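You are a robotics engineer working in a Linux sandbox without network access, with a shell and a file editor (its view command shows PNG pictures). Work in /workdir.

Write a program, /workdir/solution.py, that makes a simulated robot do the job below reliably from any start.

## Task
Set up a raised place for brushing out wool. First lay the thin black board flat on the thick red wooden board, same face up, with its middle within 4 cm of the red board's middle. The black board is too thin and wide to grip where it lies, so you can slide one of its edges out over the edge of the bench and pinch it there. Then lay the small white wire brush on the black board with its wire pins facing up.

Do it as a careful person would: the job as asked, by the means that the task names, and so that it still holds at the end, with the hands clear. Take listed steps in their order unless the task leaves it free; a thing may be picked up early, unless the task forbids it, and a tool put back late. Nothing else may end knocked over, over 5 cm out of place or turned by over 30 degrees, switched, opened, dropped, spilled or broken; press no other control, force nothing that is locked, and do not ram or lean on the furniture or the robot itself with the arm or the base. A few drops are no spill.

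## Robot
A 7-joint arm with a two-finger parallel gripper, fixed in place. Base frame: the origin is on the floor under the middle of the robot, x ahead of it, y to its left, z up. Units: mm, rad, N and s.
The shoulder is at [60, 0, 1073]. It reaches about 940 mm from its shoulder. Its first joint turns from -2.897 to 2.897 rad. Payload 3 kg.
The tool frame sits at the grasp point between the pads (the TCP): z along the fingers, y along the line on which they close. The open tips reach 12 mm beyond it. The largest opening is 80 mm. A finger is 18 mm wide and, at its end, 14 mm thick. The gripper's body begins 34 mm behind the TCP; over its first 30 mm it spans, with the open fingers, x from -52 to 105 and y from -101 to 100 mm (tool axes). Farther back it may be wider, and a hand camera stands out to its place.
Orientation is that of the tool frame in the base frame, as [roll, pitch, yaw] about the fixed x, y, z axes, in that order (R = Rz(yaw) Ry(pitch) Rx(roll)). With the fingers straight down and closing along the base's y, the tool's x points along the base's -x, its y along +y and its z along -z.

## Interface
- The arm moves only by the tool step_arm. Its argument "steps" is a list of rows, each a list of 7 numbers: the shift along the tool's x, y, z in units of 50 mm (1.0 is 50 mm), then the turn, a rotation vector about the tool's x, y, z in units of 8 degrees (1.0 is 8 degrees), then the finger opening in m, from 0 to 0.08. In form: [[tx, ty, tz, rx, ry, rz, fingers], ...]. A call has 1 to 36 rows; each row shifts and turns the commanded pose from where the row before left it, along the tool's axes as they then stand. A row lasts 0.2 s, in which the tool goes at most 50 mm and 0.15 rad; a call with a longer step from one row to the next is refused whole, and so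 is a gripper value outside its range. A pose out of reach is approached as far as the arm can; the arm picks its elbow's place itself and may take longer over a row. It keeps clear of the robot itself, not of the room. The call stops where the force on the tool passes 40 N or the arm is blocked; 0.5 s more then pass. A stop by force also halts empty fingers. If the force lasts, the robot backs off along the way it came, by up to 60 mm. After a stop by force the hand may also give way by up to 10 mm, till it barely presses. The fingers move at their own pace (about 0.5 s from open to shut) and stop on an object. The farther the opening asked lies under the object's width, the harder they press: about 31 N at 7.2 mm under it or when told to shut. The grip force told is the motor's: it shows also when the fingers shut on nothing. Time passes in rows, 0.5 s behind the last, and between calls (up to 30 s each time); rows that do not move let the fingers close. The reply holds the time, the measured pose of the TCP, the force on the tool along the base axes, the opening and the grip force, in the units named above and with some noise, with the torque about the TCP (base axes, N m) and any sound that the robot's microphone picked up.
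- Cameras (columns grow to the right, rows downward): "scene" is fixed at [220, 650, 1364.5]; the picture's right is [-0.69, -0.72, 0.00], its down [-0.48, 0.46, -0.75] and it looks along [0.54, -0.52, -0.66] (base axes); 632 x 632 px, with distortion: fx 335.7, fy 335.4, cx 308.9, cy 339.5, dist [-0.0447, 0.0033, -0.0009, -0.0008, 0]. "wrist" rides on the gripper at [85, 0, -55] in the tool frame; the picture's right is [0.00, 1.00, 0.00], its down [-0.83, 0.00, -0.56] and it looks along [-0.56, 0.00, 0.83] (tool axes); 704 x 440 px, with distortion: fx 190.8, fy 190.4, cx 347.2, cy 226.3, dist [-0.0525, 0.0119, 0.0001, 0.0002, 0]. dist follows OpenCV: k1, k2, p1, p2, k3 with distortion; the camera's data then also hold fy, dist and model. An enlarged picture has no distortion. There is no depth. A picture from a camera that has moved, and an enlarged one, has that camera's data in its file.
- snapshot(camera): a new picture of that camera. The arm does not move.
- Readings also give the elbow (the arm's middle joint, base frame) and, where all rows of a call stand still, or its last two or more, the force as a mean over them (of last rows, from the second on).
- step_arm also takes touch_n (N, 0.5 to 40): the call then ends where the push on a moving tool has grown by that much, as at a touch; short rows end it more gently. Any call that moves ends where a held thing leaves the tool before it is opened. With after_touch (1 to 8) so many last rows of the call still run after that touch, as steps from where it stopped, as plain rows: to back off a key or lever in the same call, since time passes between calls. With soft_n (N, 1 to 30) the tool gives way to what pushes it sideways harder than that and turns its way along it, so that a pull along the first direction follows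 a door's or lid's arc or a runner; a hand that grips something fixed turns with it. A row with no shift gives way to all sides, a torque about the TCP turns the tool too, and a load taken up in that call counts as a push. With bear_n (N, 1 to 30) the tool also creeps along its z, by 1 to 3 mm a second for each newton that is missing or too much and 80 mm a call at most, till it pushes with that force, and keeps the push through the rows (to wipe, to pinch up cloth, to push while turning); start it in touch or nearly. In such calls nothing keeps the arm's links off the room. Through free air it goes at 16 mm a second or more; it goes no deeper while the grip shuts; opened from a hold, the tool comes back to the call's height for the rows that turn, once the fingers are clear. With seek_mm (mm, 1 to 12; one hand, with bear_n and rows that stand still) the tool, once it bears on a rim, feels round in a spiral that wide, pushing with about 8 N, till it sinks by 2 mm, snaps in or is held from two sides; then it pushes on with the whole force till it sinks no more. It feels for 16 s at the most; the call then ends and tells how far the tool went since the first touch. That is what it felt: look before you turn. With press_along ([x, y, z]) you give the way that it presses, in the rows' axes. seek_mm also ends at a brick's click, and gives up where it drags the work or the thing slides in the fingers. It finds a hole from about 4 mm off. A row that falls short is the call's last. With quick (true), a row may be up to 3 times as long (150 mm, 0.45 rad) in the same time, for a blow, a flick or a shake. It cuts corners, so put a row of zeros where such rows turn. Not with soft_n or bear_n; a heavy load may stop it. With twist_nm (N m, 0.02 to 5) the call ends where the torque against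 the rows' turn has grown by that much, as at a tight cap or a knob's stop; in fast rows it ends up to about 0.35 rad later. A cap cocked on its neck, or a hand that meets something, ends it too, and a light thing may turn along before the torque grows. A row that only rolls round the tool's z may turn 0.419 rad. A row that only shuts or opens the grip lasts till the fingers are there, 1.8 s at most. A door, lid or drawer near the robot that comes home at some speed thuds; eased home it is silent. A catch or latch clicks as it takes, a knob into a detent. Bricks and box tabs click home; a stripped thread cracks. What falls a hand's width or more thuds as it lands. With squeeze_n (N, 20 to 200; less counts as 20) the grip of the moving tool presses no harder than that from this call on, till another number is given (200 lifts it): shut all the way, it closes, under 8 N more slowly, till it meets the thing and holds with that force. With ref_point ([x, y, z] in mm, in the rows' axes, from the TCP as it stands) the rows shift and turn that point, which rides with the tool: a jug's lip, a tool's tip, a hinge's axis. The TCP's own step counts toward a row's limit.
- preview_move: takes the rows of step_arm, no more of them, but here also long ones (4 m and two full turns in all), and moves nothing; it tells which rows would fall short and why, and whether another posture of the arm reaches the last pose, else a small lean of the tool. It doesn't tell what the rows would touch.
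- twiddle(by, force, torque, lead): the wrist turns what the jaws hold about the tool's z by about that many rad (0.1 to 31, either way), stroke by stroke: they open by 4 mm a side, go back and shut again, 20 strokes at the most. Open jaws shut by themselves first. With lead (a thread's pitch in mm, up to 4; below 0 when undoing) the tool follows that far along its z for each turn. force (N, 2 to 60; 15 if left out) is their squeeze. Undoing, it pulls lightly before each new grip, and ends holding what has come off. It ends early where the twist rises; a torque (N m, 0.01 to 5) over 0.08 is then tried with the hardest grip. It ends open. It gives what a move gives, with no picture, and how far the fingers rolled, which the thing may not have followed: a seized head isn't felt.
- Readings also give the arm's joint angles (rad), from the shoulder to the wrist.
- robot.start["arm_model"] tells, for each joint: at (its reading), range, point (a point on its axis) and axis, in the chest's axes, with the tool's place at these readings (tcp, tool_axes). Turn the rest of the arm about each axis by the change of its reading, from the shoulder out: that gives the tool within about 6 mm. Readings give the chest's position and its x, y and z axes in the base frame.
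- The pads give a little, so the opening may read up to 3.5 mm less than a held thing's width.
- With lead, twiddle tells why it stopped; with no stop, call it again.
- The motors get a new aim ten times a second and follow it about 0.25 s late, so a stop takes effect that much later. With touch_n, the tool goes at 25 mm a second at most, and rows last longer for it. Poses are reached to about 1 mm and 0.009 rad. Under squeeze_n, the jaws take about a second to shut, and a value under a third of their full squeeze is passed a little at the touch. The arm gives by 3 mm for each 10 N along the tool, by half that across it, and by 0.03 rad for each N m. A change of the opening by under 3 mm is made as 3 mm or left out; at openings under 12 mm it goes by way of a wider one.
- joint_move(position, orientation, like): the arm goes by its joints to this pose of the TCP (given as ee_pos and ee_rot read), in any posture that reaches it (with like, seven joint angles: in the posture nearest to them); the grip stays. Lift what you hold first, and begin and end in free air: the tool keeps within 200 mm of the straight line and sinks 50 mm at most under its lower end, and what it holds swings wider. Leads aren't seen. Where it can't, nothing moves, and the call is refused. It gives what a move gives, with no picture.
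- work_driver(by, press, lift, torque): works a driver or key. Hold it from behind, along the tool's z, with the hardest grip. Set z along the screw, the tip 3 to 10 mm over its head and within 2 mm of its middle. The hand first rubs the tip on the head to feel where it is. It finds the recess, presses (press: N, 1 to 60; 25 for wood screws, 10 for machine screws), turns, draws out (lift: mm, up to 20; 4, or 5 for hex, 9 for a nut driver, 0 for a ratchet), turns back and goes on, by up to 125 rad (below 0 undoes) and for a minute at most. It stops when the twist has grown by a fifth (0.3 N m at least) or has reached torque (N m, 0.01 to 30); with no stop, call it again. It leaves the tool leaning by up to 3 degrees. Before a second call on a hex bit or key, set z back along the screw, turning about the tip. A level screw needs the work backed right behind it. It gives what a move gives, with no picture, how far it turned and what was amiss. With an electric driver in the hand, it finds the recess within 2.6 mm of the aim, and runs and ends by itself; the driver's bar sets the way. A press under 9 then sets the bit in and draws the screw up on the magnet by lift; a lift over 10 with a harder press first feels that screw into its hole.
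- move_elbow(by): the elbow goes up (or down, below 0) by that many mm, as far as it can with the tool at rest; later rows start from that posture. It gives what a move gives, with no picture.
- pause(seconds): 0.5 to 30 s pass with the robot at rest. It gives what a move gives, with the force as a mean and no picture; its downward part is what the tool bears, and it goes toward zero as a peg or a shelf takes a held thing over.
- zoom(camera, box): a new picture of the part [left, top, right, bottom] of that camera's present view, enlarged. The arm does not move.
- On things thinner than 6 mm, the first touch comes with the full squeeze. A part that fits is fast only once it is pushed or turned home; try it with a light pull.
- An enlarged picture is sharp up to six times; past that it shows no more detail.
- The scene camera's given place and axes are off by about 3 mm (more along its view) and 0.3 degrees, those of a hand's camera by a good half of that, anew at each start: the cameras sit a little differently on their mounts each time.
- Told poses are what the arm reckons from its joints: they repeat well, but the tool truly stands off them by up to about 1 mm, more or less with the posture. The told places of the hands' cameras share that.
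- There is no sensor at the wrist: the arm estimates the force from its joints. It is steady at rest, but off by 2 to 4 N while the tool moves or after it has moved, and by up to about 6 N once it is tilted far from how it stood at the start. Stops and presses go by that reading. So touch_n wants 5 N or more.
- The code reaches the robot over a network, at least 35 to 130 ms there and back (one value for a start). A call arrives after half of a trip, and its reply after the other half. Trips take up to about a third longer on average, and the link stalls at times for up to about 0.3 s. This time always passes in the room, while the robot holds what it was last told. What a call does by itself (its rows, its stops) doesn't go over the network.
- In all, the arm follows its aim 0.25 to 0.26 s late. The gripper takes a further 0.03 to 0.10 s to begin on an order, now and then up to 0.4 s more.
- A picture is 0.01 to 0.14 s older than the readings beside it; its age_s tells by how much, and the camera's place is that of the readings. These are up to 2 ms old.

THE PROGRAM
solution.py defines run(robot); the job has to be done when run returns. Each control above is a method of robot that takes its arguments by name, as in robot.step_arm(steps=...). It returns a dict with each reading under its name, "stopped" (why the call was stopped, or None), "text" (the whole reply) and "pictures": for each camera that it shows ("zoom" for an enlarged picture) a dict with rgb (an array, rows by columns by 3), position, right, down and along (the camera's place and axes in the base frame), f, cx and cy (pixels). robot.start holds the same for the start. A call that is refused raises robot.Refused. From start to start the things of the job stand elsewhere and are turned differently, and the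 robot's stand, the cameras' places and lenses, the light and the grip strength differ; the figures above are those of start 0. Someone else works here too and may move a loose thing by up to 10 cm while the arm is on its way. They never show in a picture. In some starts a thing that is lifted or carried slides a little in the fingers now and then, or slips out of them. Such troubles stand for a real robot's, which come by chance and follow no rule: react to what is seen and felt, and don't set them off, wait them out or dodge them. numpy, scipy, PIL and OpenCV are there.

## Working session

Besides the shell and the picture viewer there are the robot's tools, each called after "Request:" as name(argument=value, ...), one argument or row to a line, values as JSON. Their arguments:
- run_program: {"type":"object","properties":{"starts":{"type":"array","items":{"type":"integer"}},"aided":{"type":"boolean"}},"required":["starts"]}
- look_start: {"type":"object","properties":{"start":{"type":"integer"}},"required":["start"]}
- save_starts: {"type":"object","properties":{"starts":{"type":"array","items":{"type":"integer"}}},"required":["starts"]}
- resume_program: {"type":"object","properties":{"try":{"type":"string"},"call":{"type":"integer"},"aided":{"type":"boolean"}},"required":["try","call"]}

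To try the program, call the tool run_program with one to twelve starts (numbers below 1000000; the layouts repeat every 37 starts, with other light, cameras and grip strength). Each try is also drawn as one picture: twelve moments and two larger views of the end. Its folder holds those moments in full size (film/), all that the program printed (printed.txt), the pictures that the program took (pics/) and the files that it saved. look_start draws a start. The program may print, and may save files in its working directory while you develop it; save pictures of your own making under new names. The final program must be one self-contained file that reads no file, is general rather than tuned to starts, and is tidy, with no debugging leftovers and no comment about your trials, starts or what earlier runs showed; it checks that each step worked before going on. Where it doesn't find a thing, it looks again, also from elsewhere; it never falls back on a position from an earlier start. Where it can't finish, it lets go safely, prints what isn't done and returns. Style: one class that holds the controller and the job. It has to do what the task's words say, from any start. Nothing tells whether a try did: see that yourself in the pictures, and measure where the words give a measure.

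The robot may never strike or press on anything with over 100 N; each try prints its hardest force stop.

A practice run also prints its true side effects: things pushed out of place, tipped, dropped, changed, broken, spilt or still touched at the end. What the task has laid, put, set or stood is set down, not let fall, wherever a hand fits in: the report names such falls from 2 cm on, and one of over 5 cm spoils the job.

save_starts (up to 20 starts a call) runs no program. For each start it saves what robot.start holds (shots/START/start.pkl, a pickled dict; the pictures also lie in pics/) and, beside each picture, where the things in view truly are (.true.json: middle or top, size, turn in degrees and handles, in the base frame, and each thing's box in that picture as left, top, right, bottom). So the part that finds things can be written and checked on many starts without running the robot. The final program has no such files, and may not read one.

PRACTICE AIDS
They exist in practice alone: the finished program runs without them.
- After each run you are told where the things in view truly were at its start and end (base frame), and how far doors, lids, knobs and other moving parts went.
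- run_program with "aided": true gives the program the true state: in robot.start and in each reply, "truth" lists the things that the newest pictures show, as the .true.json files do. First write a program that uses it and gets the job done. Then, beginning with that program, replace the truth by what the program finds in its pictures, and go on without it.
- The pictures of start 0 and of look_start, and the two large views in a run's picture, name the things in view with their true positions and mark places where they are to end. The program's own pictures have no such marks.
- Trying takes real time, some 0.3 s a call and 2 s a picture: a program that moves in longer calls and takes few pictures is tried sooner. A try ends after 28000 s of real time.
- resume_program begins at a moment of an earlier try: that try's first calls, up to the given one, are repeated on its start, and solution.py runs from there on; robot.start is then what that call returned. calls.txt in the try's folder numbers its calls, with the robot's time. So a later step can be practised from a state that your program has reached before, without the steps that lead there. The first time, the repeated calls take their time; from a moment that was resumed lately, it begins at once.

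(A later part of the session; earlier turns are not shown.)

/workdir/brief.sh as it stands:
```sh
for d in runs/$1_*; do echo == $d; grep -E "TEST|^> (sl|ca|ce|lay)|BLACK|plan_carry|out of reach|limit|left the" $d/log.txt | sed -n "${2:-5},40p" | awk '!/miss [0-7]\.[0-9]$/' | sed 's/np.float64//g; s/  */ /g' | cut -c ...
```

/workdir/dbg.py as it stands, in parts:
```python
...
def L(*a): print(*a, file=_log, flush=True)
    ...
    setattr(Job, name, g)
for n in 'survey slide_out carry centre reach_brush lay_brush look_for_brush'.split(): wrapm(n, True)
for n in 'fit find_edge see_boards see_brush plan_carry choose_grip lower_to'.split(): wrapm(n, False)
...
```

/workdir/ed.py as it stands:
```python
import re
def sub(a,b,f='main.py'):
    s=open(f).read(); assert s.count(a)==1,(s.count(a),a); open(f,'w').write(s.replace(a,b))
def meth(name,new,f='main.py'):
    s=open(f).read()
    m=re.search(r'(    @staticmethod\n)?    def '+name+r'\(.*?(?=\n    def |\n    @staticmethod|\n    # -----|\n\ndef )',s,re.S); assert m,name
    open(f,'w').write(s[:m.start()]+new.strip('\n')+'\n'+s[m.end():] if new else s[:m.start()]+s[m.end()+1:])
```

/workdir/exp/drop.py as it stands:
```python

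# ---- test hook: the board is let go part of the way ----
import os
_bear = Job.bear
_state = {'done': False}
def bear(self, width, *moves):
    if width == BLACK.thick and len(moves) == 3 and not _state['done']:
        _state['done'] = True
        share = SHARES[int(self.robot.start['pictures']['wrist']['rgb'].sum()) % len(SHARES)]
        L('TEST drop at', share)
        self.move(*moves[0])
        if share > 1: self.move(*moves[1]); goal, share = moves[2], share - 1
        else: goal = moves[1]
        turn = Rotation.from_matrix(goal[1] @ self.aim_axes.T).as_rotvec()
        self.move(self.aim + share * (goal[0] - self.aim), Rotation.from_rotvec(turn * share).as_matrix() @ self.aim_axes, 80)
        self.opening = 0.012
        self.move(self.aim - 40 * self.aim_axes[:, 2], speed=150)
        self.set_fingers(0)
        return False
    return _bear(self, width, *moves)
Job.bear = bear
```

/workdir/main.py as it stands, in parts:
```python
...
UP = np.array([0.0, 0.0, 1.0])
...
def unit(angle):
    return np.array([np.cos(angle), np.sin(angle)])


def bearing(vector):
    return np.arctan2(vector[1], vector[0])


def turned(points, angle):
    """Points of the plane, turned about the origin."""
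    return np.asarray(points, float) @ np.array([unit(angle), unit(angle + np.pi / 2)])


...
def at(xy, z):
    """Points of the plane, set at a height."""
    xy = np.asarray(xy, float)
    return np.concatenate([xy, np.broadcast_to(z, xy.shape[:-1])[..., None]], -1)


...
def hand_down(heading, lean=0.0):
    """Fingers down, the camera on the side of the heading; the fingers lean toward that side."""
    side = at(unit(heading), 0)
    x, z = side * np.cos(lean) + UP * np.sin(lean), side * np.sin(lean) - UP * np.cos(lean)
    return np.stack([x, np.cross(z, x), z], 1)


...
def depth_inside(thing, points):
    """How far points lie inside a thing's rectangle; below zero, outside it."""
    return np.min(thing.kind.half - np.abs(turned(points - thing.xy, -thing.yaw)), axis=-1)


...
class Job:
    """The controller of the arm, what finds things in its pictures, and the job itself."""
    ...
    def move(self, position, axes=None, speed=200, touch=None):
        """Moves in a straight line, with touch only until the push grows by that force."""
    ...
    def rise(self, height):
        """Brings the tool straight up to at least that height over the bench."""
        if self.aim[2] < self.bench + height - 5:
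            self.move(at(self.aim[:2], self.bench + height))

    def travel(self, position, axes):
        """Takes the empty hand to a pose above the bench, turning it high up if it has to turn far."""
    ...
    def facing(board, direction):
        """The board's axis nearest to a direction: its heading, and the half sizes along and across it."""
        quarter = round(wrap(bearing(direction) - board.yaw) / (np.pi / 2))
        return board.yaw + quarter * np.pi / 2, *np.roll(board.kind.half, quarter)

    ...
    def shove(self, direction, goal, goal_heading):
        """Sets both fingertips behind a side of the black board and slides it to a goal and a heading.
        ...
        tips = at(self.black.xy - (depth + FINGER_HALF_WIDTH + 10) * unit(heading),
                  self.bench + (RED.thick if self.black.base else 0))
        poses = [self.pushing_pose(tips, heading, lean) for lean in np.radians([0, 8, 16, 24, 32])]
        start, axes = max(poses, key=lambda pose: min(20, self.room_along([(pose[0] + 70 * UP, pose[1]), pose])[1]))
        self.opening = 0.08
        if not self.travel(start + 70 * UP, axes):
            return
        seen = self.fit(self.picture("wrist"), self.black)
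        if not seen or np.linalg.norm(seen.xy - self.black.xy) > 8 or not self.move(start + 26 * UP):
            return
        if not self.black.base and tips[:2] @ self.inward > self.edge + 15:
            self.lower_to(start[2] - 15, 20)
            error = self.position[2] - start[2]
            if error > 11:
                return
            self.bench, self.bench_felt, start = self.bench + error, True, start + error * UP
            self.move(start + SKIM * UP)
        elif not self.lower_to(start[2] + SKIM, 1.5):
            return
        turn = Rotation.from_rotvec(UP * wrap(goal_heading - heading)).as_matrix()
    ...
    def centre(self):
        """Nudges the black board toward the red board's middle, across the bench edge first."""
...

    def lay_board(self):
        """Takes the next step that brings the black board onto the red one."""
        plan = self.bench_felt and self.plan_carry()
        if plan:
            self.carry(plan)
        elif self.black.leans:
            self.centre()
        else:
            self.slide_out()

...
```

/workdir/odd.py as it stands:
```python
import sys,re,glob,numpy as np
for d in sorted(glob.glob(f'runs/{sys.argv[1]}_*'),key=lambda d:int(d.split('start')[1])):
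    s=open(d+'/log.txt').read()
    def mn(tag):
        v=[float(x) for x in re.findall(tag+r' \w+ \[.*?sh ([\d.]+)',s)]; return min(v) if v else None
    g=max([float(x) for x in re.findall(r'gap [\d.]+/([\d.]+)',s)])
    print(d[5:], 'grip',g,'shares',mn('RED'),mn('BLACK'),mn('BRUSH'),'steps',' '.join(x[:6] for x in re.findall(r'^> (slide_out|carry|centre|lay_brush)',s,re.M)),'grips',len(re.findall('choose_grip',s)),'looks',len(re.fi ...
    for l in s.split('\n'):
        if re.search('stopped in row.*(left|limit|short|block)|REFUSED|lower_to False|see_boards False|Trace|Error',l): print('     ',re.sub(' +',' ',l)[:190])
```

```bash
cd /workdir && sh brief.sh 016 6
```

```text
== runs/016_start1
TEST drop at 1.15
 BLACK black [297.8 444.8 799.9] yaw 131.9 sh 0.80 iv 1.00 su 95 fr 2.6 ERR [ 0.1 -1.4 -0.1] -0.1 tilt 0 miss 320.9
 < plan_carry {'merit': 39.87, 'margin': 49.96, 'side': 1.0, 'pick': array([561.3, -42.2, 803.4]), 'put': array([330.7, 190.8, 820
> carry
 BLACK black [-10.2 468.2 817.9] yaw 121.8 sh 0.68 iv 1.00 su 61 fr 2.3 ERR [ 4.7 -0.6 -0.1] -0.2 tilt 0 miss 51.0
> centre
> lay_brush
== runs/016_start2
TEST drop at 1.45
 BLACK black [355.8 437.7 800.3] yaw 131.0 sh 0.98 iv 1.00 su 164 fr 1.7 ERR [-1.3 -4.3 0.3] -0.0 tilt 0 miss 334.8
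 < plan_carry {'merit': 39.87, 'margin': 52.08, 'side': 1.0, 'pick': array([595.1, -88.7, 803.8]), 'put': array([359.9, 158.7, 821
> carry
 BLACK black [ 33.8 466.1 818.3] yaw 121.1 sh 0.86 iv 1.00 su 149 fr 1.6 ERR [ 2. -4.1 0.3] 0.1 tilt 0 miss 49.8
> centre
> lay_brush
== runs/016_start22
TEST drop at 1.75
 BLACK black [352.7 542.8 800.2] yaw 130.7 sh 0.97 iv 1.00 su 162 fr 1.6 ERR [0.6 1.2 0.2] -0.3 tilt 0 miss 327.9
 < plan_carry {'merit': 39.87, 'margin': 50.48, 'side': 1.0, 'pick': array([666.5, -12.4, 803.7]), 'put': array([435.2, 229.2, 821
> carry
 BLACK black [ 37.7 570.7 818.2] yaw 120.9 sh 0.72 iv 1.00 su 147 fr 2.0 ERR [4.5 1.5 0.2] -0.1 tilt 0 miss 50.8
> centre
> lay_brush
== runs/016_start33
TEST drop at 1.65
 BLACK black [354.8 386.5 800.4] yaw 131.9 sh 0.97 iv 1.00 su 160 fr 1.3 ERR [ 0.5 -3.1 0.4] -0.1 tilt 0 miss 332.1
 < plan_carry {'merit': 39.35, 'margin': 50.07, 'side': 1.0, 'pick': array([ 560.5, -123.6, 803.9]), 'put': array([327.7, 121.1, 8
> carry
 BLACK black [ 35.7 416.4 818.4] yaw 122.4 sh 0.74 iv 1.00 su 150 fr 1.8 ERR [ 3.9 -2.9 0.4] 0.4 tilt 0 miss 51.2
> centre
> lay_brush
== runs/016_start6
TEST drop at 1.65
 BLACK black [249.6 382.7 800.4] yaw 135.2 sh 0.93 iv 1.00 su 153 fr 1.6 ERR [-0.7 -0.5 0.4] 0.2 tilt 0 miss 330.9
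 < plan_carry {'merit': 34.7, 'margin': 42.0, 'side': 1.0, 'pick': array([491.8, -49.6, 803.9]), 'put': array([277.6, 172.5, 821.4
> carry
 BLACK black [-41.6 409.9 818.4] yaw 125.2 sh 0.84 iv 1.00 su 150 fr 1.4 ERR [ 0.8 -1.7 0.4] 0.2 tilt 0 miss 65.5
> centre
 BLACK black [-53. 469.6 818.4] yaw 135.1 sh 0.99 iv 1.00 su 172 fr 1.6 ERR [ 0.1 -0.6 0.4] 0.1 tilt 0 miss 16.9
> centre
> lay_brush
== runs/016_start9
TEST drop at 1.55
 BLACK black [399.2 484.8 799.7] yaw 131.9 sh 1.00 iv 1.00 su 174 fr 1.3 ERR [-3.2 -2.4 -0.3] -0.1 tilt 0 miss 330.9
 < plan_carry {'merit': 39.87, 'margin': 48.42, 'side': 1.0, 'pick': array([661.4, -85.5, 803.2]), 'put': array([432.2, 159.8, 820
> carry
 BLACK black [ 81.4 516.9 817.7] yaw 122.2 sh 0.81 iv 1.00 su 154 fr 0.5 ERR [ 0.1 -1.4 -0.3] 0.2 tilt 0 miss 52.5
> centre
> lay_brush
```

```bash
cd /workdir && grep -A12 "TEST" runs/016_start9/log.txt | cut -c1-230
```

```text
TEST drop at 1.55
   19 step_ t31.3 [528.1 408.1 838.3] F[-1.7, 2.1, -1.4] gap 6.1/35.4 q[-0.8  1.   0.4  1.6  1.   1.5 -0.9]  HELD [398.8 480.8 836. ] y-45.0 tilt1 [831.0, 841.0]
   20 step_ t32.6 [528.6 417.8 838.7] F[-2.1, 1.8, -2.2] gap 6.1/36.3 q[-0.8  1.   0.4  1.7  1.2  1.4 -1. ]  HELD [413.7 511.2 837. ] y-55.0 tilt1 [832.0, 841.0]
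   21 step_ t35.6 [345.8 418.3 838.3] F[-0.3, 1.5, -0.2] gap 6.1/36.1 q[-0.9  0.7  0.5  2.3  1.4  1.3 -1.3]  HELD [231.9 511.9 836. ] y-55.0 tilt1 [831.0, 841.0]
   22 step_ t36.6 [362.7 382.5 838.5] F[-0.9, 2.2, -0.9] gap 12.2/0.6 q[-0.9  0.7  0.5  2.3  1.3  1.3 -1.3]  
   23 step_ t38.5 [362.8 382.6 838.1] F[-1.6, 1.9, 0.9] gap 6.1/36.1 q[-0.9  0.7  0.5  2.3  1.3  1.3 -1.3]  HELD [251.  481.5 835. ] y-58.0 tilt1 [828.0, 841.0]
   24 step_ t42.3 [527.4 409.1 838.1] F[-2.2, 2.7, 1.5] gap 6.1/35.9 q[-0.8  1.   0.4  1.6  1.   1.5 -0.9]  HELD [400.9 487.2 835. ] y-48.0 tilt1 [828.0, 841.0]
   25 step_ t44.5 [528.6 408.6 803.8] F[-1.8, 2.4, 2.1] gap 6.1/36.2 q[-0.8  1.1  0.4  1.5  1.   1.5 -0.9]  HELD [402.3 487.2 803. ] y-48.0 tilt0 [800.0, 806.0]
   26 step_ t45.9 [528.7 408.5 803.8] F[-2.3, 2.3, 1.1] gap 35.7/0.1 q[-0.8  1.1  0.4  1.5  1.   1.5 -1. ]  
   27 step_ t47.4 [598.1 397.4 803.4] F[-1.2, 2.9, 1.4] gap 35.7/0.1 q[-0.8  1.3  0.4  1.2  1.   1.6 -0.8]  
   28 step_ t48.4 [590.2 363.6 803.2] F[-1.7, 2.4, 1.4] gap 35.7/0.1 q[-0.8  1.2  0.4  1.3  1.   1.7 -0.9]  
   29 step_ t50.0 [559.7 364.  979.4] F[-2.0, 1.6, 1.3] gap 35.7/0.1 q[-0.9  0.8  0.4  1.7  1.1  1.7 -0.8]  
   30 joint t53.3 [ 237.8  585.6 1009. ] F[0.3, -1.4, -0.3] gap 35.7/0.1 q[ 0.6  0.3 -0.1  1.7 -0.1  1.4 -0.3]  
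```

```bash
cd /workdir && sed -i 's/        self.opening = 0.012/        self.set_fingers(70)/' exp/drop.py && (cat main.py dbg.py; echo "SHARES=[1.15,1.3,1.45,1.55,1.65,1.75,1.9]"; cat exp/drop.py) > solution.py
```

```text
(no output)
```

Request:
run_program(
  starts=[1,2,6,9,22],
  aided=true,
)

```text
start 1: the program ran to its end; ended at 111 s after 69 calls; force stops 0; side effects: none; picture: runs/017_start1/film.png
truly, at the start (base frame, mm): black sorting board middle [559.0, 134.0, 803.0], turned -45.0 degrees; red wooden board middle [354.0, 382.0, 809.0], turned 45.0 degrees; wire slicker brush middle [668.0, 364.0, 812.0], turned 45.0 degrees; cross-tip screwdriver middle [409.0, 565.0, 813.0], turned -41.0 degrees; wool scale tare button middle [247.0, 740.0, 819.0], slid to -0.0 (shut 0.0, open 2.0); thin gap gauge middle [447.0, 617.0, 807.0], turned -48.0 degrees; tool drawer middle [311.0, 509.0, 695.0], slid to 0.0 (shut 0.0, open 300.0)
truly, at the end (base frame, mm): black sorting board middle [354.0, 380.0, 821.0], turned -45.0 degrees; red wooden board middle [354.0, 382.0, 809.0], turned 45.0 degrees; wire slicker brush middle [354.0, 379.0, 837.0], turned 44.0 degrees; cross-tip screwdriver middle [409.0, 565.0, 813.0], turned -41.0 degrees; thin gap gauge middle [447.0, 617.0, 807.0], turned -48.0 degrees; tool drawer middle [311.0, 509.0, 695.0], slid to 0.0 (shut 0.0, open 300.0); hand brush middle [492.0, 746.0, 839.0], turned -39.0 degrees; wool scale tare button middle [247.0, 740.0, 819.0], slid to -0.0 (shut 0.0, open 2.0)
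truly, parts that move: wool scale tare button slides from 0 (shut) to 2 (open) mm: -0 at the start, -0 to -0 on the way, -0 at the end; tool drawer slides from 0 (shut) to 300 (open) mm: 0 at the start, 0 to 0 on the way, 0 at the end; card drawer slides from 0 (shut) to 300 (open) mm: 0 at the start, 0 to 0 on the way, 0 at the end; small drum turns from 0 (shut) to 360 (open) degrees: 0 at the start, 0 to 0 on the way, 0 at the end; wing drawer slides from 0 (shut) to 300 (open) mm: 0 at the start, 0 to 0 on the way, 0 at the end; pulley side bearing block slides from -2 (shut) to 4 (open) mm: 0.1 at the start, 0.1 to 0.1 on the way, 0.1 at the end; pulley side rear cap screw turns from 0 (shut) to 360 (open) degrees: -0 at the start, -0 to -0 on the way, -0 at the end; pulley side front block screw turns from 0 (shut) to 360 (open) degrees: -0 at the start, -0 to -0 on the way, -0 at the end
Done.

start 2: the program ran to its end; ended at 119 s after 72 calls; force stops 0; side effects: none; picture: runs/017_start2/film.png
truly, at the start (base frame, mm): black sorting board middle [594.0, 99.0, 803.0], turned -45.0 degrees; red wooden board middle [389.0, 347.0, 809.0], turned 45.0 degrees; wire slicker brush middle [703.0, 329.0, 812.0], turned 45.0 degrees; cross-tip screwdriver middle [444.0, 530.0, 813.0], turned -41.0 degrees; wool scale tare button middle [282.0, 705.0, 819.0], slid to -0.0 (shut 0.0, open 2.0); thin gap gauge middle [483.0, 582.0, 807.0], turned -48.0 degrees; tool drawer middle [347.0, 474.0, 695.0], slid to 0.0 (shut 0.0, open 300.0); wool scale middle [297.0, 806.0, 809.0], turned -41.0 degrees; hand brush middle [527.0, 711.0, 839.0], turned -39.0 degrees
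truly, at the end (base frame, mm): black sorting board middle [387.0, 344.0, 821.0], turned -47.0 degrees; red wooden board middle [389.0, 347.0, 809.0], turned 45.0 degrees; wire slicker brush middle [384.0, 341.0, 837.0], turned 43.0 degrees; cross-tip screwdriver middle [444.0, 530.0, 813.0], turned -41.0 degrees; thin gap gauge middle [483.0, 582.0, 807.0], turned -48.0 degrees; tool drawer middle [347.0, 474.0, 695.0], slid to 0.0 (shut 0.0, open 300.0); hand brush middle [527.0, 711.0, 839.0], turned -39.0 degrees; wool scale tare button middle [282.0, 705.0, 819.0], slid to -0.0 (shut 0.0, open 2.0)
truly, parts that move: wool scale tare button slides from 0 (shut) to 2 (open) mm: -0 at the start, -0 to -0 on the way, -0 at the end; tool drawer slides from 0 (shut) to 300 (open) mm: 0 at the start, 0 to 0 on the way, 0 at the end; card drawer slides from 0 (shut) to 300 (open) mm: 0 at the start, 0 to 0 on the way, 0 at the end; small drum turns from 0 (shut) to 360 (open) degrees: 0 at the start, 0 to 0 on the way, 0 at the end; wing drawer slides from 0 (shut) to 300 (open) mm: 0 at the start, 0 to 0 on the way, 0 at the end; pulley side bearing block slides from -2 (shut) to 4 (open) mm: 0.1 at the start, 0.1 to 0.1 on the way, 0.1 at the end; pulley side rear cap screw turns from 0 (shut) to 360 (open) degrees: -0 at the start, -0 to -0 on the way, -0 at the end; pulley side front block screw turns from 0 (shut) to 360 (open) degrees: -0 at the start, -0 to -0 on the way, -0 at the end
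Done.

start 6: the program ran to its end; ended at 106 s after 68 calls; force stops 1, the hardest at 40 N; side effects: none; picture: runs/017_start6/film.png
truly, at the start (base frame, mm): black sorting board middle [488.0, 134.0, 803.0], turned -45.0 degrees; red wooden board middle [283.0, 382.0, 809.0], turned 45.0 degrees; wire slicker brush middle [598.0, 364.0, 812.0], turned 45.0 degrees
truly, at the end (base frame, mm): black sorting board middle [285.0, 385.0, 821.0], turned -45.0 degrees; red wooden board middle [283.0, 382.0, 809.0], turned 45.0 degrees; wire slicker brush middle [285.0, 385.0, 837.0], turned 45.0 degrees; cross-tip screwdriver middle [338.0, 565.0, 813.0], turned -41.0 degrees; thin gap gauge middle [377.0, 617.0, 807.0], turned -48.0 degrees; hand brush middle [421.0, 746.0, 839.0], turned -39.0 degrees; wool scale tare button middle [176.0, 740.0, 819.0], slid to -0.0 (shut 0.0, open 2.0)
truly, parts that move: wool scale tare button slides from 0 (shut) to 2 (open) mm: -0 at the start, -0 to -0 on the way, -0 at the end; small drum turns from 0 (shut) to 360 (open) degrees: 0 at the start, 0 to 0 on the way, 0 at the end; tool drawer slides from 0 (shut) to 300 (open) mm: 0 at the start, 0 to 0 on the way, 0 at the end; card drawer slides from 0 (shut) to 300 (open) mm: 0 at the start, 0 to 0 on the way, 0 at the end; pulley side bearing block slides from -2 (shut) to 4 (open) mm: 0.1 at the start, 0.1 to 0.1 on the way, 0.1 at the end; pulley side front block screw turns from 0 (shut) to 360 (open) degrees: -0 at the start, -0 to -0 on the way, -0 at the end
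Done.

start 9: the program ran to its end; ended at 132 s after 79 calls; force stops 0; side effects: none; picture: runs/017_start9/film.png
truly, at the start (base frame, mm): black sorting board middle [665.0, 99.0, 803.0], turned -45.0 degrees; red wooden board middle [459.0, 347.0, 809.0], turned 45.0 degrees; wire slicker brush middle [774.0, 329.0, 812.0], turned 45.0 degrees
truly, at the end (base frame, mm): black sorting board middle [462.0, 352.0, 821.0], turned -48.0 degrees; red wooden board middle [459.0, 347.0, 809.0], turned 45.0 degrees; wire slicker brush middle [461.0, 353.0, 837.0], turned 42.0 degrees; cross-tip screwdriver middle [515.0, 530.0, 813.0], turned -41.0 degrees; thin gap gauge middle [553.0, 582.0, 807.0], turned -48.0 degrees; hand brush middle [597.0, 711.0, 839.0], turned -39.0 degrees; wool scale tare button middle [353.0, 705.0, 819.0], slid to -0.0 (shut 0.0, open 2.0)
truly, parts that move: tool drawer slides from 0 (shut) to 300 (open) mm: 0 at the start, 0 to 0 on the way, 0 at the end; wool scale tare button slides from 0 (shut) to 2 (open) mm: -0 at the start, -0 to -0 on the way, -0 at the end; small drum turns from 0 (shut) to 360 (open) degrees: 0 at the start, 0 to 0 on the way, 0 at the end; pulley side front block screw turns from 0 (shut) to 360 (open) degrees: -0 at the start, -0 to -0 on the way, -0 at the end; card drawer slides from 0 (shut) to 300 (open) mm: 0 at the start, 0 to 0 on the way, 0 at the end; pulley side bearing block slides from -2 (shut) to 4 (open) mm: 0.1 at the start, 0.1 to 0.1 on the way, 0.1 at the end; pulley side rear cap screw turns from 0 (shut) to 360 (open) degrees: -0 at the start, -0 to -0 on the way, -0 at the end
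Done.

start 22: the program ran to its end; ended at 163 s after 95 calls; force stops 0; side effects: none; picture: runs/017_start22/film.png
truly, at the start (base frame, mm): black sorting board middle [665.0, 170.0, 803.0], turned -45.0 degrees; red wooden board middle [459.0, 417.0, 809.0], turned 45.0 degrees; wire slicker brush middle [774.0, 400.0, 812.0], turned 45.0 degrees
truly, at the end (base frame, mm): black sorting board middle [459.0, 419.0, 821.0], turned -46.0 degrees; red wooden board middle [457.0, 421.0, 809.0], turned 44.0 degrees; wire slicker brush middle [464.0, 423.0, 837.0], turned 44.0 degrees; cross-tip screwdriver middle [515.0, 600.0, 813.0], turned -41.0 degrees; thin gap gauge middle [553.0, 653.0, 807.0], turned -48.0 degrees; tool drawer middle [417.0, 545.0, 695.0], slid to 0.0 (shut 0.0, open 300.0); hand brush middle [597.0, 781.0, 839.0], turned -39.0 degrees; wool scale tare button middle [352.0, 776.0, 819.0], slid to -0.0 (shut 0.0, open 2.0)
truly, parts that move: tool drawer slides from 0 (shut) to 300 (open) mm: 0 at the start, 0 to 0 on the way, 0 at the end; card drawer slides from 0 (shut) to 300 (open) mm: 0 at the start, 0 to 0 on the way, 0 at the end; small drum turns from 0 (shut) to 360 (open) degrees: 0 at the start, 0 to 0 on the way, 0 at the end; wool scale tare button slides from 0 (shut) to 2 (open) mm: -0 at the start, -0 to -0 on the way, -0 at the end; pulley side rear cap screw turns from 0 (shut) to 360 (open) degrees: -0 at the start, -0 to -0 on the way, -0 at the end; pulley side front block screw turns from 0 (shut) to 360 (open) degrees: -0 at the start, -0 to -0 on the way, -0 at the end; pulley side bearing block slides from -2 (shut) to 4 (open) mm: 0.1 at the start, 0.1 to 0.1 on the way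, 0.1 at the end; pulley side front cap screw turns from 0 (shut) to 360 (open) degrees: -0 at the start, -0 to -0 on the way, -0 at the end
Done.
```

```bash
cd /workdir && sh brief.sh 017 6 | head -70
```

```text
== runs/017_start1
TEST drop at 1.15
 BLACK black [266.1 457.4 809.6] yaw 124.4 sh 0.77 iv 1.00 su 101 fr 2.7 LEANS ERR [-1.9 -0.1 0.6] 0.4 tilt 4 miss 286.4
 < plan_carry {'merit': 41.97, 'margin': 44.51, 'side': 1.0, 'pick': array([528.6, -14.3, 806.3]), 'put': array([334.1, 187.1, 821
> carry
 BLACK black [ -3.6 460.8 818.2] yaw 124.8 sh 0.71 iv 1.00 su 85 fr 2.2 ERR [ 7.7 -1.7 0.2] -0.2 tilt 0 miss 59.0
> centre
> lay_brush
== runs/017_start2
TEST drop at 1.45
 BLACK black [341.3 446.2 800.4] yaw 131.8 sh 0.96 iv 1.00 su 165 fr 1.6 ERR [-0.9 -3.6 0.4] -0.2 tilt 0 miss 318.3
 < plan_carry {'merit': 39.87, 'margin': 50.2, 'side': 1.0, 'pick': array([593. , -72. , 803.9]), 'put': array([361.2, 157.2, 821.
> carry
 BLACK black [ 34.1 463. 818.4] yaw 121.8 sh 0.84 iv 1.00 su 148 fr 1.5 ERR [ 1.6 -5.1 0.4] -0.2 tilt 0 miss 52.7
> centre
> lay_brush
== runs/017_start22
TEST drop at 1.75
 BLACK black [134.4 562.8 818.1] yaw 124.7 sh 0.77 iv 1.00 su 173 fr 1.7 ERR [3.6 2.1 0.1] -0.3 tilt 0 miss 119.7
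> centre
 BLACK black [124.5 621.7 818.1] yaw 133.9 sh 0.99 iv 1.00 su 172 fr 1.6 ERR [2.1 1.6 0.1] -0.1 tilt 0 miss 95.2
> centre
> lay_brush
 58 step_ t94.0 [209.4 794.9 856.2] F[0.6, 0.4, -1.3] gap 0.0/18.7 q[ 0.4 1. 0.4 1.1 -0.3 1.1 -3.2] stopped in row 4: the held thi
> lay_brush
 73 step_ t121.3 [207.7 797.1 857. ] F[0.1, 0.5, -0.1] gap 0.0/17.3 q[ 0.5 1. 0.1 1.1 -0.1 1.1 -3.3] stopped in row 4: the held th
> lay_brush
== runs/017_start6
TEST drop at 1.65
 BLACK black [ 56.8 408.6 818.4] yaw 124.1 sh 0.60 iv 1.00 su 137 fr 1.1 ERR [-8.9 -0.8 0.4] -0.9 tilt 6 miss 140.2
> centre
 BLACK black [ 76.5 468.6 816.7] yaw 123.3 sh 0.99 iv 1.00 su 172 fr 1.9 LEANS ERR [-0.6 -0.2 0.7] 0.3 tilt 6 miss 146.6
 < plan_carry None
> centre
 45 step_ t68.3 [242. 434.4 812.6] F[0.2, 0.0, -0.3] gap 79.8/0.1 q[ 0.5 0.2 -0.1 2.6 0.1 0.3 -1.9] stopped in row 15: the force o
> lay_brush
== runs/017_start9
TEST drop at 1.55
 BLACK black [231.6 511.7 815.6] yaw 124.3 sh 0.82 iv 1.00 su 174 fr 1.3 LEANS ERR [-1. -1. -0.4] -0.7 tilt 6 miss 162.4
 < plan_carry {'merit': 41.97, 'margin': 43.56, 'side': 1.0, 'pick': array([542.3, 48.4, 807.6]), 'put': array([435.1, 156.5, 820.
> carry
 BLACK black [ 89.9 522.3 817.8] yaw 118.9 sh 0.83 iv 1.00 su 174 fr 0.7 ERR [ 0.1 -1.7 -0.2] -0.1 tilt 0 miss 47.6
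> centre
 BLACK black [ 89.3 572. 817.8] yaw 128.8 sh 1.00 iv 0.97 su 174 fr 0.9 ERR [-1.2 -2.2 -0.2] -0.2 tilt 0 miss 10.9
> centre
> lay_brush
```

```bash
cd /workdir && grep -B4 -A4 "stopped in row 15" runs/017_start6/log.txt | cut -c1-260; ls runs/017_start6; sed -n 44,47p runs/017_start6/calls.txt | cut -c1-600; grep -c "force on the tool changed" runs/01[2-7]*/log.txt | awk -F: '{s+=$2} END {print s}'; grep -c "passed its limit" runs/01[2-7]*/log.txt | awk -F: '{s+=$2} END {print s}'
```

```text
   43 snapshot {'camera': 'wrist'}
   view 10 shove
  < fit black [ 78.7 468.3 816.7] yaw 123.3 sh 1.00 iv 0.36 su 84 fr 2.7 LEANS ERR [ 1.6 -0.5  0.7] 0.3 tilt 6
   44 step_ t64.9 [241.4 434.2 838.7] F[0.6, 0.4, 0.3] gap 79.8/0.0 q[ 0.4  0.2 -0.1  2.6  0.   0.4 -1.9]  
   45 step_ t68.3 [242.  434.4 812.6] F[0.2, 0.0, -0.3] gap 79.8/0.1 q[ 0.5  0.2 -0.1  2.6  0.1  0.3 -1.9] stopped in row 15: the force on the tool passed its limit at 
  < lower_to True
   46 step_ t69.1 [242.  434.2 814.9] F[-0.2, 0.3, -0.7] gap 79.8/0.0 q[ 0.5  0.2 -0.1  2.6  0.1  0.3 -1.9]  
   47 step_ t73.2 [ 88.4 469.8 815. ] F[1.0, -1.3, -0.4] gap 79.8/0.0 q[ 0.7  0.2 -0.   2.6 -0.   0.3 -1.7]  
   48 step_ t74.0 [ 93.1 469.6 815. ] F[-0.5, 0.6, -0.1] gap 79.8/0.1 q[ 0.7  0.2 -0.   2.6 -0.   0.3 -1.7]  
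calls.txt
film
film.png
log.txt
pics
printed.txt
solution.py
view00.pkl
view01.pkl
view02.pkl
view03.pkl
view04.pkl
view05.pkl
view06.pkl
view07.pkl
view08.pkl
view09.pkl
view10.pkl
view11.pkl
view12.pkl
view13.pkl
view14.pkl
view15.pkl
44 64.9 s step_arm
45 68.3 s step_arm
46 69.1 s step_arm
47 73.2 s step_arm
79
1
```

```bash
cd /workdir && cat > solution.py <<'E'
def run(robot):
    r = robot.step_arm(steps=[[0,0,41.7/21/50,0,0,0,0.08]]*21, touch_n=6)
    print(r['text'])
E
```

```text
(no output)
```

Request:
resume_program(
  try="017_start6",
  call=44,
)

```text
start 6: the program ran to its end; ended at 69 s after 1 calls; force stops 0; side effects: none; picture: runs/018_start6/film.png
truly, at the start (base frame, mm): black sorting board middle [488.0, 134.0, 803.0], turned -45.0 degrees; red wooden board middle [283.0, 382.0, 809.0], turned 45.0 degrees; wire slicker brush middle [598.0, 364.0, 812.0], turned 45.0 degrees
truly, at the end (base frame, mm): black sorting board middle [386.0, 277.0, 819.0], turned -57.0 degrees; red wooden board middle [283.0, 382.0, 809.0], turned 45.0 degrees; wire slicker brush middle [598.0, 364.0, 812.0], turned 45.0 degrees
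truly, parts that move: wool scale tare button slides from 0 (shut) to 2 (open) mm: -0 at the start, -0 to -0 on the way, -0 at the end; small drum turns from 0 (shut) to 360 (open) degrees: 0 at the start, 0 to 0 on the way, 0 at the end; pulley side front block screw turns from 0 (shut) to 360 (open) degrees: -0 at the start, -0 to -0 on the way, -0 at the end
time_s: 68.5
ee_pos: [478.2, 135.8, 812.7]
ee_rot: [-3.14, 0.0, -0.991]
force: [0.8, 0.3, 0.0]
torque: [-0.24, 0.11, 0.03]
finger_gap: 79.8
finger_force: 0.1
joint angles: [0.454, 0.244, -0.122, 2.588, 0.096, 0.311, -1.904]
elbow: [204.1, 59.0, 1359.9]
joints allow a turn about the tool's z of: [4.712, -2.618]
chest position: [0.0, 0.1, 1072.9]
chest axes: [[1.0, 0.0, 0.0], [0.0, 1.0, 0.0], [0.0, 0.0, 1.0]]
stopped in row 15: the force on the tool changed by as much as was asked; the commanded pose now lies on the row's line, as far along as the tool got
```

```bash
cd /workdir && cat > solution.py <<'E'
import numpy as np
def run(robot):
    rng=np.random.default_rng(0)
    r = robot.step_arm(steps=[[0,0,41.7/21/50,0,0,0,0.08]]*21, touch_n=6)
    for step in (5,2,1):
        hard=0; zs=[]
        for k in range(40):
            up=rng.uniform(8,12)
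            robot.step_arm(steps=[[0,0,-up/50,0,0,0,0.08]])
            r = robot.step_arm(steps=[[0,0,step/50,0,0,0,0.08]]*int(25/step), touch_n=6)
            zs.append(r['ee_pos'][2])
            if 'limit' in (r['stopped'] or ''): hard+=1; print(r['stopped'][:200])
        print(step,hard,np.mean(zs),np.std(zs),max(zs))
E
```

```text
(no output)
```

Request:
resume_program(
  try="017_start6",
  call=44,
)

```text
start 6: the program ran to its end; ended at 416 s after 241 calls; force stops 19, the hardest at 40 N; side effects: none; picture: runs/019_start6/film.png
truly, at the start (base frame, mm): black sorting board middle [488.0, 134.0, 803.0], turned -45.0 degrees; red wooden board middle [283.0, 382.0, 809.0], turned 45.0 degrees; wire slicker brush middle [598.0, 364.0, 812.0], turned 45.0 degrees
truly, at the end (base frame, mm): black sorting board middle [386.0, 277.0, 819.0], turned -57.0 degrees; red wooden board middle [283.0, 382.0, 809.0], turned 45.0 degrees; wire slicker brush middle [598.0, 364.0, 812.0], turned 45.0 degrees
ured one
stopped in row 4: the force on the tool passed its limit at 40 N (the readings are from after the stop); the commanded pose is now the measured one
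stopped in row 4: the force on the tool passed its limit at 40 N (the readings are from after the stop); the commanded pose is now the measured one
stopped in row 4: the force on the tool passed its limit at 40 N (the readings are from after the stop); the commanded pose is now the measured one
stopped in row 4: the force on the tool passed its limit at 40 N (the readings are from after the stop); the commanded pose is now the measured one
stopped in row 4: the force on the tool passed its limit at 40 N (the readings are from after the stop); the commanded pose is now the measured one
stopped in row 4: the force on the tool passed its limit at 40 N (the readings are from after the stop); the commanded pose is now the measured one
stopped in row 4: the force on the tool passed its limit at 40 N (the readings are from after the stop); the commanded pose is now the measured one
stopped in row 4: the force on the tool passed its limit at 40 N (the readings are from after the stop); the commanded pose is now the measured one
stopped in row 4: the force on the tool passed its limit at 40 N (the readings are from after the stop); the commanded pose is now the measured one
stopped in row 4: the force on the tool passed its limit at 40 N (the readings are from after the stop); the commanded pose is now the measured one
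stopped in row 4: the force on the tool passed its limit at 40 N (the readings are from after the stop); the commanded pose is now the measured one
stopped in row 4: the force on the tool passed its limit at 40 N (the readings are from after the stop); the commanded pose is now the measured one
5 15 812.5375 0.18396670894485823 813.3
stopped in row 7: the force on the tool passed its limit at 40 N (the readings are from after the stop); the commanded pose is now the measured one
stopped in row 7: the force on the tool passed its limit at 40 N (the readings are from after the stop); the commanded pose is now the measured one
stopped in row 7: the force on the tool passed its limit at 40 N (the readings are from after the stop); the commanded pose is now the measured one
stopped in row 7: the force on the tool passed its limit at 40 N (the readings are from after the stop); the commanded pose is now the measured one
2 4 812.47 0.08426149773178275 812.7
1 0 812.5050000000001 0.128354976529957 812.8
```

```bash
cd /workdir && python3 - <<'E'
from ed import *
meth('lower_to','''
    def lower_to(self, height, slack, speed=10):
        """Lowers the tool gently to a height, or till it touches; tells whether it came within slack of it.

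        The force reading is rough, so a touch higher up than that has to come twice.
        """
        target = at(self.aim[:2], height)
        self.move(target, speed=speed, touch=6)
        if self.position[2] > height + slack:
            self.move(self.aim + 4 * UP)
            self.move(target, speed=speed, touch=6)
        return self.position[2] <= height + slack
''')
sub("not self.move(start + 26 * UP):","not self.move(start + 22 * UP, speed=100):")
sub("self.lower_to(start[2] - 15, 20)","self.lower_to(start[2] - 12, 17, speed=5)")
sub('''    def lay_board(self):''','''    def push_uphill(self):
        """Pushes the black board, which leans on the red one, by its low side till it lies on the red one."""
        black = self.black
        uphill = unit(bearing(black.slope))
        goal = black.xy + (45 - depth_inside(self.red, black.xy)) * uphill
        self.shove(uphill, goal, self.facing(black, uphill)[0])

    def lay_board(self):''')
sub('''        elif self.black.leans:
            self.centre()
''','''        elif self.black.leans:
            self.push_uphill()
''')
E
sed -i "s/'survey slide_out carry/'survey push_uphill slide_out carry/" dbg.py; sed -i 's/(sl|ca|ce|lay)/(sl|ca|ce|lay|pu)/' brief.sh; sed -i 's/(slide_out|carry/(push_uphill|slide_out|carry/' odd.py
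cat > exp/red.py <<'E'

# ---- test hook: before the job, the red board is shoved somewhere else ----
_assess = Job.assess
_state2 = {'done': False}
def assess(self):
    if not _state2['done'] and self.bench_felt:
        _state2['done'] = True
        dt, dn = MOVES[int(self.robot.start['pictures']['wrist']['rgb'].sum()) % len(MOVES)]
        L('TEST red moved by', dt, dn)
        T = turned(self.inward, -np.pi / 2); xy = self.red.xy.copy()
        for d, u, half in ((dt, T, 130), (dn, self.inward, 100)):
            if d:
                u = u * np.sign(d); p = xy - (half + 25) * u
                side = bearing(u) + np.pi * (u @ (xy - self.shoulder[:2]) > 0)
                self.opening = 0.08
                self.travel(at(p, self.bench + 90), hand_down(side)); self.move(at(p, self.bench + 20), speed=80)
                self.move(at(p + (abs(d) + 16) * u, self.bench + 20), speed=50); self.move(self.aim - at(6 * u, 0)); self.rise(90)
                xy += abs(d) * u
    return _assess(self)
Job.assess = assess
E
(cat main.py dbg.py; echo "MOVES=[(0,95),(-70,70),(-95,0),(0,60)]"; cat exp/red.py) > solution.py
```

```text
(no output)
```

Request:
run_program(
  starts=[1,2,9,22,14],
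  aided=true,
)

```text
start 1: the program ran to its end; ended at 116 s after 69 calls; force stops 0; side effects: red board was pushed out of place; picture: runs/020_start1/film.png
truly, at the start (base frame, mm): black sorting board middle [559.0, 134.0, 803.0], turned -45.0 degrees; red wooden board middle [354.0, 382.0, 809.0], turned 45.0 degrees; wire slicker brush middle [668.0, 364.0, 812.0], turned 45.0 degrees; cross-tip screwdriver middle [409.0, 565.0, 813.0], turned -41.0 degrees; wool scale tare button middle [247.0, 740.0, 819.0], slid to -0.0 (shut 0.0, open 2.0); thin gap gauge middle [447.0, 617.0, 807.0], turned -48.0 degrees; tool drawer middle [311.0, 509.0, 695.0], slid to 0.0 (shut 0.0, open 300.0)
truly, at the end (base frame, mm): black sorting board middle [291.0, 443.0, 821.0], turned -45.0 degrees; red wooden board middle [289.0, 446.0, 809.0], turned 45.0 degrees; wire slicker brush middle [291.0, 443.0, 837.0], turned 44.0 degrees; cross-tip screwdriver middle [409.0, 565.0, 813.0], turned -41.0 degrees; thin gap gauge middle [447.0, 617.0, 807.0], turned -48.0 degrees; tool drawer middle [311.0, 509.0, 695.0], slid to 0.0 (shut 0.0, open 300.0); wool scale tare button middle [247.0, 740.0, 819.0], slid to -0.0 (shut 0.0, open 2.0); hand brush middle [492.0, 746.0, 839.0], turned -39.0 degrees; wool scale middle [262.0, 841.0, 809.0], turned -41.0 degrees
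truly, parts that move: wool scale tare button slides from 0 (shut) to 2 (open) mm: -0 at the start, -0 to -0 on the way, -0 at the end; tool drawer slides from 0 (shut) to 300 (open) mm: 0 at the start, 0 to 0 on the way, 0 at the end; card drawer slides from 0 (shut) to 300 (open) mm: 0 at the start, 0 to 0 on the way, 0 at the end; small drum turns from 0 (shut) to 360 (open) degrees: 0 at the start, 0 to 0 on the way, 0 at the end; wing drawer slides from 0 (shut) to 300 (open) mm: 0 at the start, 0 to 0 on the way, 0 at the end; pulley side bearing block slides from -2 (shut) to 4 (open) mm: 0.1 at the start, 0.1 to 0.1 on the way, 0.1 at the end
Done.

start 2: the program ran to its end; ended at 197 s after 180 calls; force stops 0; side effects: red board was pushed out of place; screwdriver was pushed out of place; picture: runs/020_start2/film.png
truly, at the start (base frame, mm): black sorting board middle [594.0, 99.0, 803.0], turned -45.0 degrees; red wooden board middle [389.0, 347.0, 809.0], turned 45.0 degrees; wire slicker brush middle [703.0, 329.0, 812.0], turned 45.0 degrees; cross-tip screwdriver middle [444.0, 530.0, 813.0], turned -41.0 degrees; wool scale tare button middle [282.0, 705.0, 819.0], slid to -0.0 (shut 0.0, open 2.0); thin gap gauge middle [483.0, 582.0, 807.0], turned -48.0 degrees; tool drawer middle [347.0, 474.0, 695.0], slid to 0.0 (shut 0.0, open 300.0); wool scale middle [297.0, 806.0, 809.0], turned -41.0 degrees; hand brush middle [527.0, 711.0, 839.0], turned -39.0 degrees
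truly, at the end (base frame, mm): black sorting board middle [460.0, 451.0, 825.0], turned -50.0 degrees; red wooden board middle [317.0, 420.0, 809.0], turned 47.0 degrees; wire slicker brush middle [665.0, 350.0, 812.0], turned 31.0 degrees; cross-tip screwdriver middle [422.0, 614.0, 813.0], turned -6.0 degrees; thin gap gauge middle [487.0, 597.0, 807.0], turned -43.0 degrees; hand brush middle [527.0, 711.0, 839.0], turned -39.0 degrees; tool drawer middle [347.0, 474.0, 695.0], slid to 0.0 (shut 0.0, open 300.0); wool scale tare button middle [282.0, 705.0, 819.0], slid to -0.0 (shut 0.0, open 2.0); wool scale middle [297.0, 806.0, 809.0], turned -41.0 degrees
truly, parts that move: wool scale tare button slides from 0 (shut) to 2 (open) mm: -0 at the start, -0 to -0 on the way, -0 at the end; tool drawer slides from 0 (shut) to 300 (open) mm: 0 at the start, 0 to 0 on the way, 0 at the end; card drawer slides from 0 (shut) to 300 (open) mm: 0 at the start, 0 to 0 on the way, 0 at the end; small drum turns from 0 (shut) to 360 (open) degrees: 0 at the start, 0 to 0 on the way, 0 at the end; wing drawer slides from 0 (shut) to 300 (open) mm: 0 at the start, 0 to 0 on the way, 0 at the end
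Not done: the black board does not lie on the red board, nor the brush on it.

start 9: the program ran to its end; ended at 325 s after 212 calls; force stops 1, the hardest at 40 N; side effects: screwdriver was pushed out of place; red board was pushed out of place; picture: runs/020_start9/film.png
truly, at the start (base frame, mm): black sorting board middle [665.0, 99.0, 803.0], turned -45.0 degrees; red wooden board middle [459.0, 347.0, 809.0], turned 45.0 degrees; wire slicker brush middle [774.0, 329.0, 812.0], turned 45.0 degrees
truly, at the end (base frame, mm): black sorting board middle [527.0, 416.0, 821.0], turned -45.0 degrees; red wooden board middle [526.0, 413.0, 809.0], turned 45.0 degrees; wire slicker brush middle [525.0, 418.0, 837.0], turned 45.0 degrees; cross-tip screwdriver middle [545.0, 580.0, 813.0], turned -16.0 degrees; thin gap gauge middle [558.0, 588.0, 807.0], turned -44.0 degrees; hand brush middle [597.0, 711.0, 839.0], turned -39.0 degrees; wool scale tare button middle [353.0, 705.0, 819.0], slid to -0.0 (shut 0.0, open 2.0); wool scale middle [367.0, 806.0, 809.0], turned -41.0 degrees
truly, parts that move: tool drawer slides from 0 (shut) to 300 (open) mm: 0 at the start, 0 to 0 on the way, 0 at the end; wool scale tare button slides from 0 (shut) to 2 (open) mm: -0 at the start, -0 to -0 on the way, -0 at the end; small drum turns from 0 (shut) to 360 (open) degrees: 0 at the start, 0 to 0 on the way, 0 at the end; card drawer slides from 0 (shut) to 300 (open) mm: 0 at the start, 0 to 0 on the way, 0 at the end; pulley side front block screw turns from 0 (shut) to 360 (open) degrees: -0 at the start, -0 to -0 on the way, -0 at the end; pulley side bearing block slides from -2 (shut) to 4 (open) mm: 0.1 at the start, 0.1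 to 0.1 on the way, 0.1 at the end
Done.

start 22: the program ran to its end; ended at 126 s after 75 calls; force stops 0; side effects: red board was pushed out of place; picture: runs/020_start22/film.png
truly, at the start (base frame, mm): black sorting board middle [665.0, 170.0, 803.0], turned -45.0 degrees; red wooden board middle [459.0, 417.0, 809.0], turned 45.0 degrees; wire slicker brush middle [774.0, 400.0, 812.0], turned 45.0 degrees
truly, at the end (base frame, mm): black sorting board middle [502.0, 460.0, 821.0], turned -47.0 degrees; red wooden board middle [503.0, 461.0, 809.0], turned 45.0 degrees; wire slicker brush middle [510.0, 463.0, 837.0], turned 42.0 degrees; cross-tip screwdriver middle [530.0, 623.0, 813.0], turned -29.0 degrees; thin gap gauge middle [553.0, 653.0, 807.0], turned -48.0 degrees; hand brush middle [597.0, 781.0, 839.0], turned -39.0 degrees; tool drawer middle [417.0, 545.0, 695.0], slid to 0.0 (shut 0.0, open 300.0); wool scale tare button middle [352.0, 776.0, 819.0], slid to -0.0 (shut 0.0, open 2.0)
truly, parts that move: tool drawer slides from 0 (shut) to 300 (open) mm: 0 at the start, 0 to 0 on the way, 0 at the end; card drawer slides from 0 (shut) to 300 (open) mm: 0 at the start, 0 to 0 on the way, 0 at the end; small drum turns from 0 (shut) to 360 (open) degrees: 0 at the start, 0 to 0 on the way, 0 at the end; wing drawer slides from 0 (shut) to 300 (open) mm: 0 at the start, 0 to 0 on the way, 0 at the end; wool scale tare button slides from 0 (shut) to 2 (open) mm: -0 at the start, -0 to -0 on the way, -0 at the end
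Done.

start 14: the program ran to its end; ended at 220 s after 173 calls; force stops 0; side effects: screwdriver was pushed out of place; red board was pushed out of place; black board doesn't lie flat; picture: runs/020_start14/film.png
truly, at the start (base frame, mm): black sorting board middle [594.0, 241.0, 803.0], turned -45.0 degrees; red wooden board middle [389.0, 488.0, 809.0], turned 45.0 degrees; wire slicker brush middle [703.0, 471.0, 812.0], turned 45.0 degrees; cross-tip screwdriver middle [444.0, 671.0, 813.0], turned -41.0 degrees; tool drawer middle [347.0, 616.0, 695.0], slid to 0.0 (shut 0.0, open 300.0); thin gap gauge middle [483.0, 724.0, 807.0], turned -48.0 degrees; wool scale tare button middle [282.0, 847.0, 819.0], slid to -0.0 (shut 0.0, open 2.0)
truly, at the end (base frame, mm): black sorting board middle [374.0, 464.0, 819.0], turned -73.0 degrees; red wooden board middle [453.0, 553.0, 809.0], turned 45.0 degrees; wire slicker brush middle [703.0, 471.0, 812.0], turned 45.0 degrees; cross-tip screwdriver middle [473.0, 719.0, 813.0], turned -16.0 degrees; thin gap gauge middle [486.0, 728.0, 807.0], turned -45.0 degrees; hand brush middle [527.0, 852.0, 839.0], turned -39.0 degrees; tool drawer middle [347.0, 616.0, 695.0], slid to 0.0 (shut 0.0, open 300.0); wool scale tare button middle [282.0, 847.0, 819.0], slid to -0.0 (shut 0.0, open 2.0)
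truly, parts that move: tool drawer slides from 0 (shut) to 300 (open) mm: 0 at the start, 0 to 0 on the way, 0 at the end; wool scale tare button slides from 0 (shut) to 2 (open) mm: -0 at the start, -0 to -0 on the way, -0 at the end; card drawer slides from 0 (shut) to 300 (open) mm: 0 at the start, 0 to 0 on the way, 0 at the end; small drum turns from 0 (shut) to 360 (open) degrees: 0 at the start, 0 to 0 on the way, 0 at the end; wing drawer slides from 0 (shut) to 300 (open) mm: 0 at the start, 0 to 0 on the way, 0 at the end
Not done: the black board does not lie on the red board, nor the brush on it.
```

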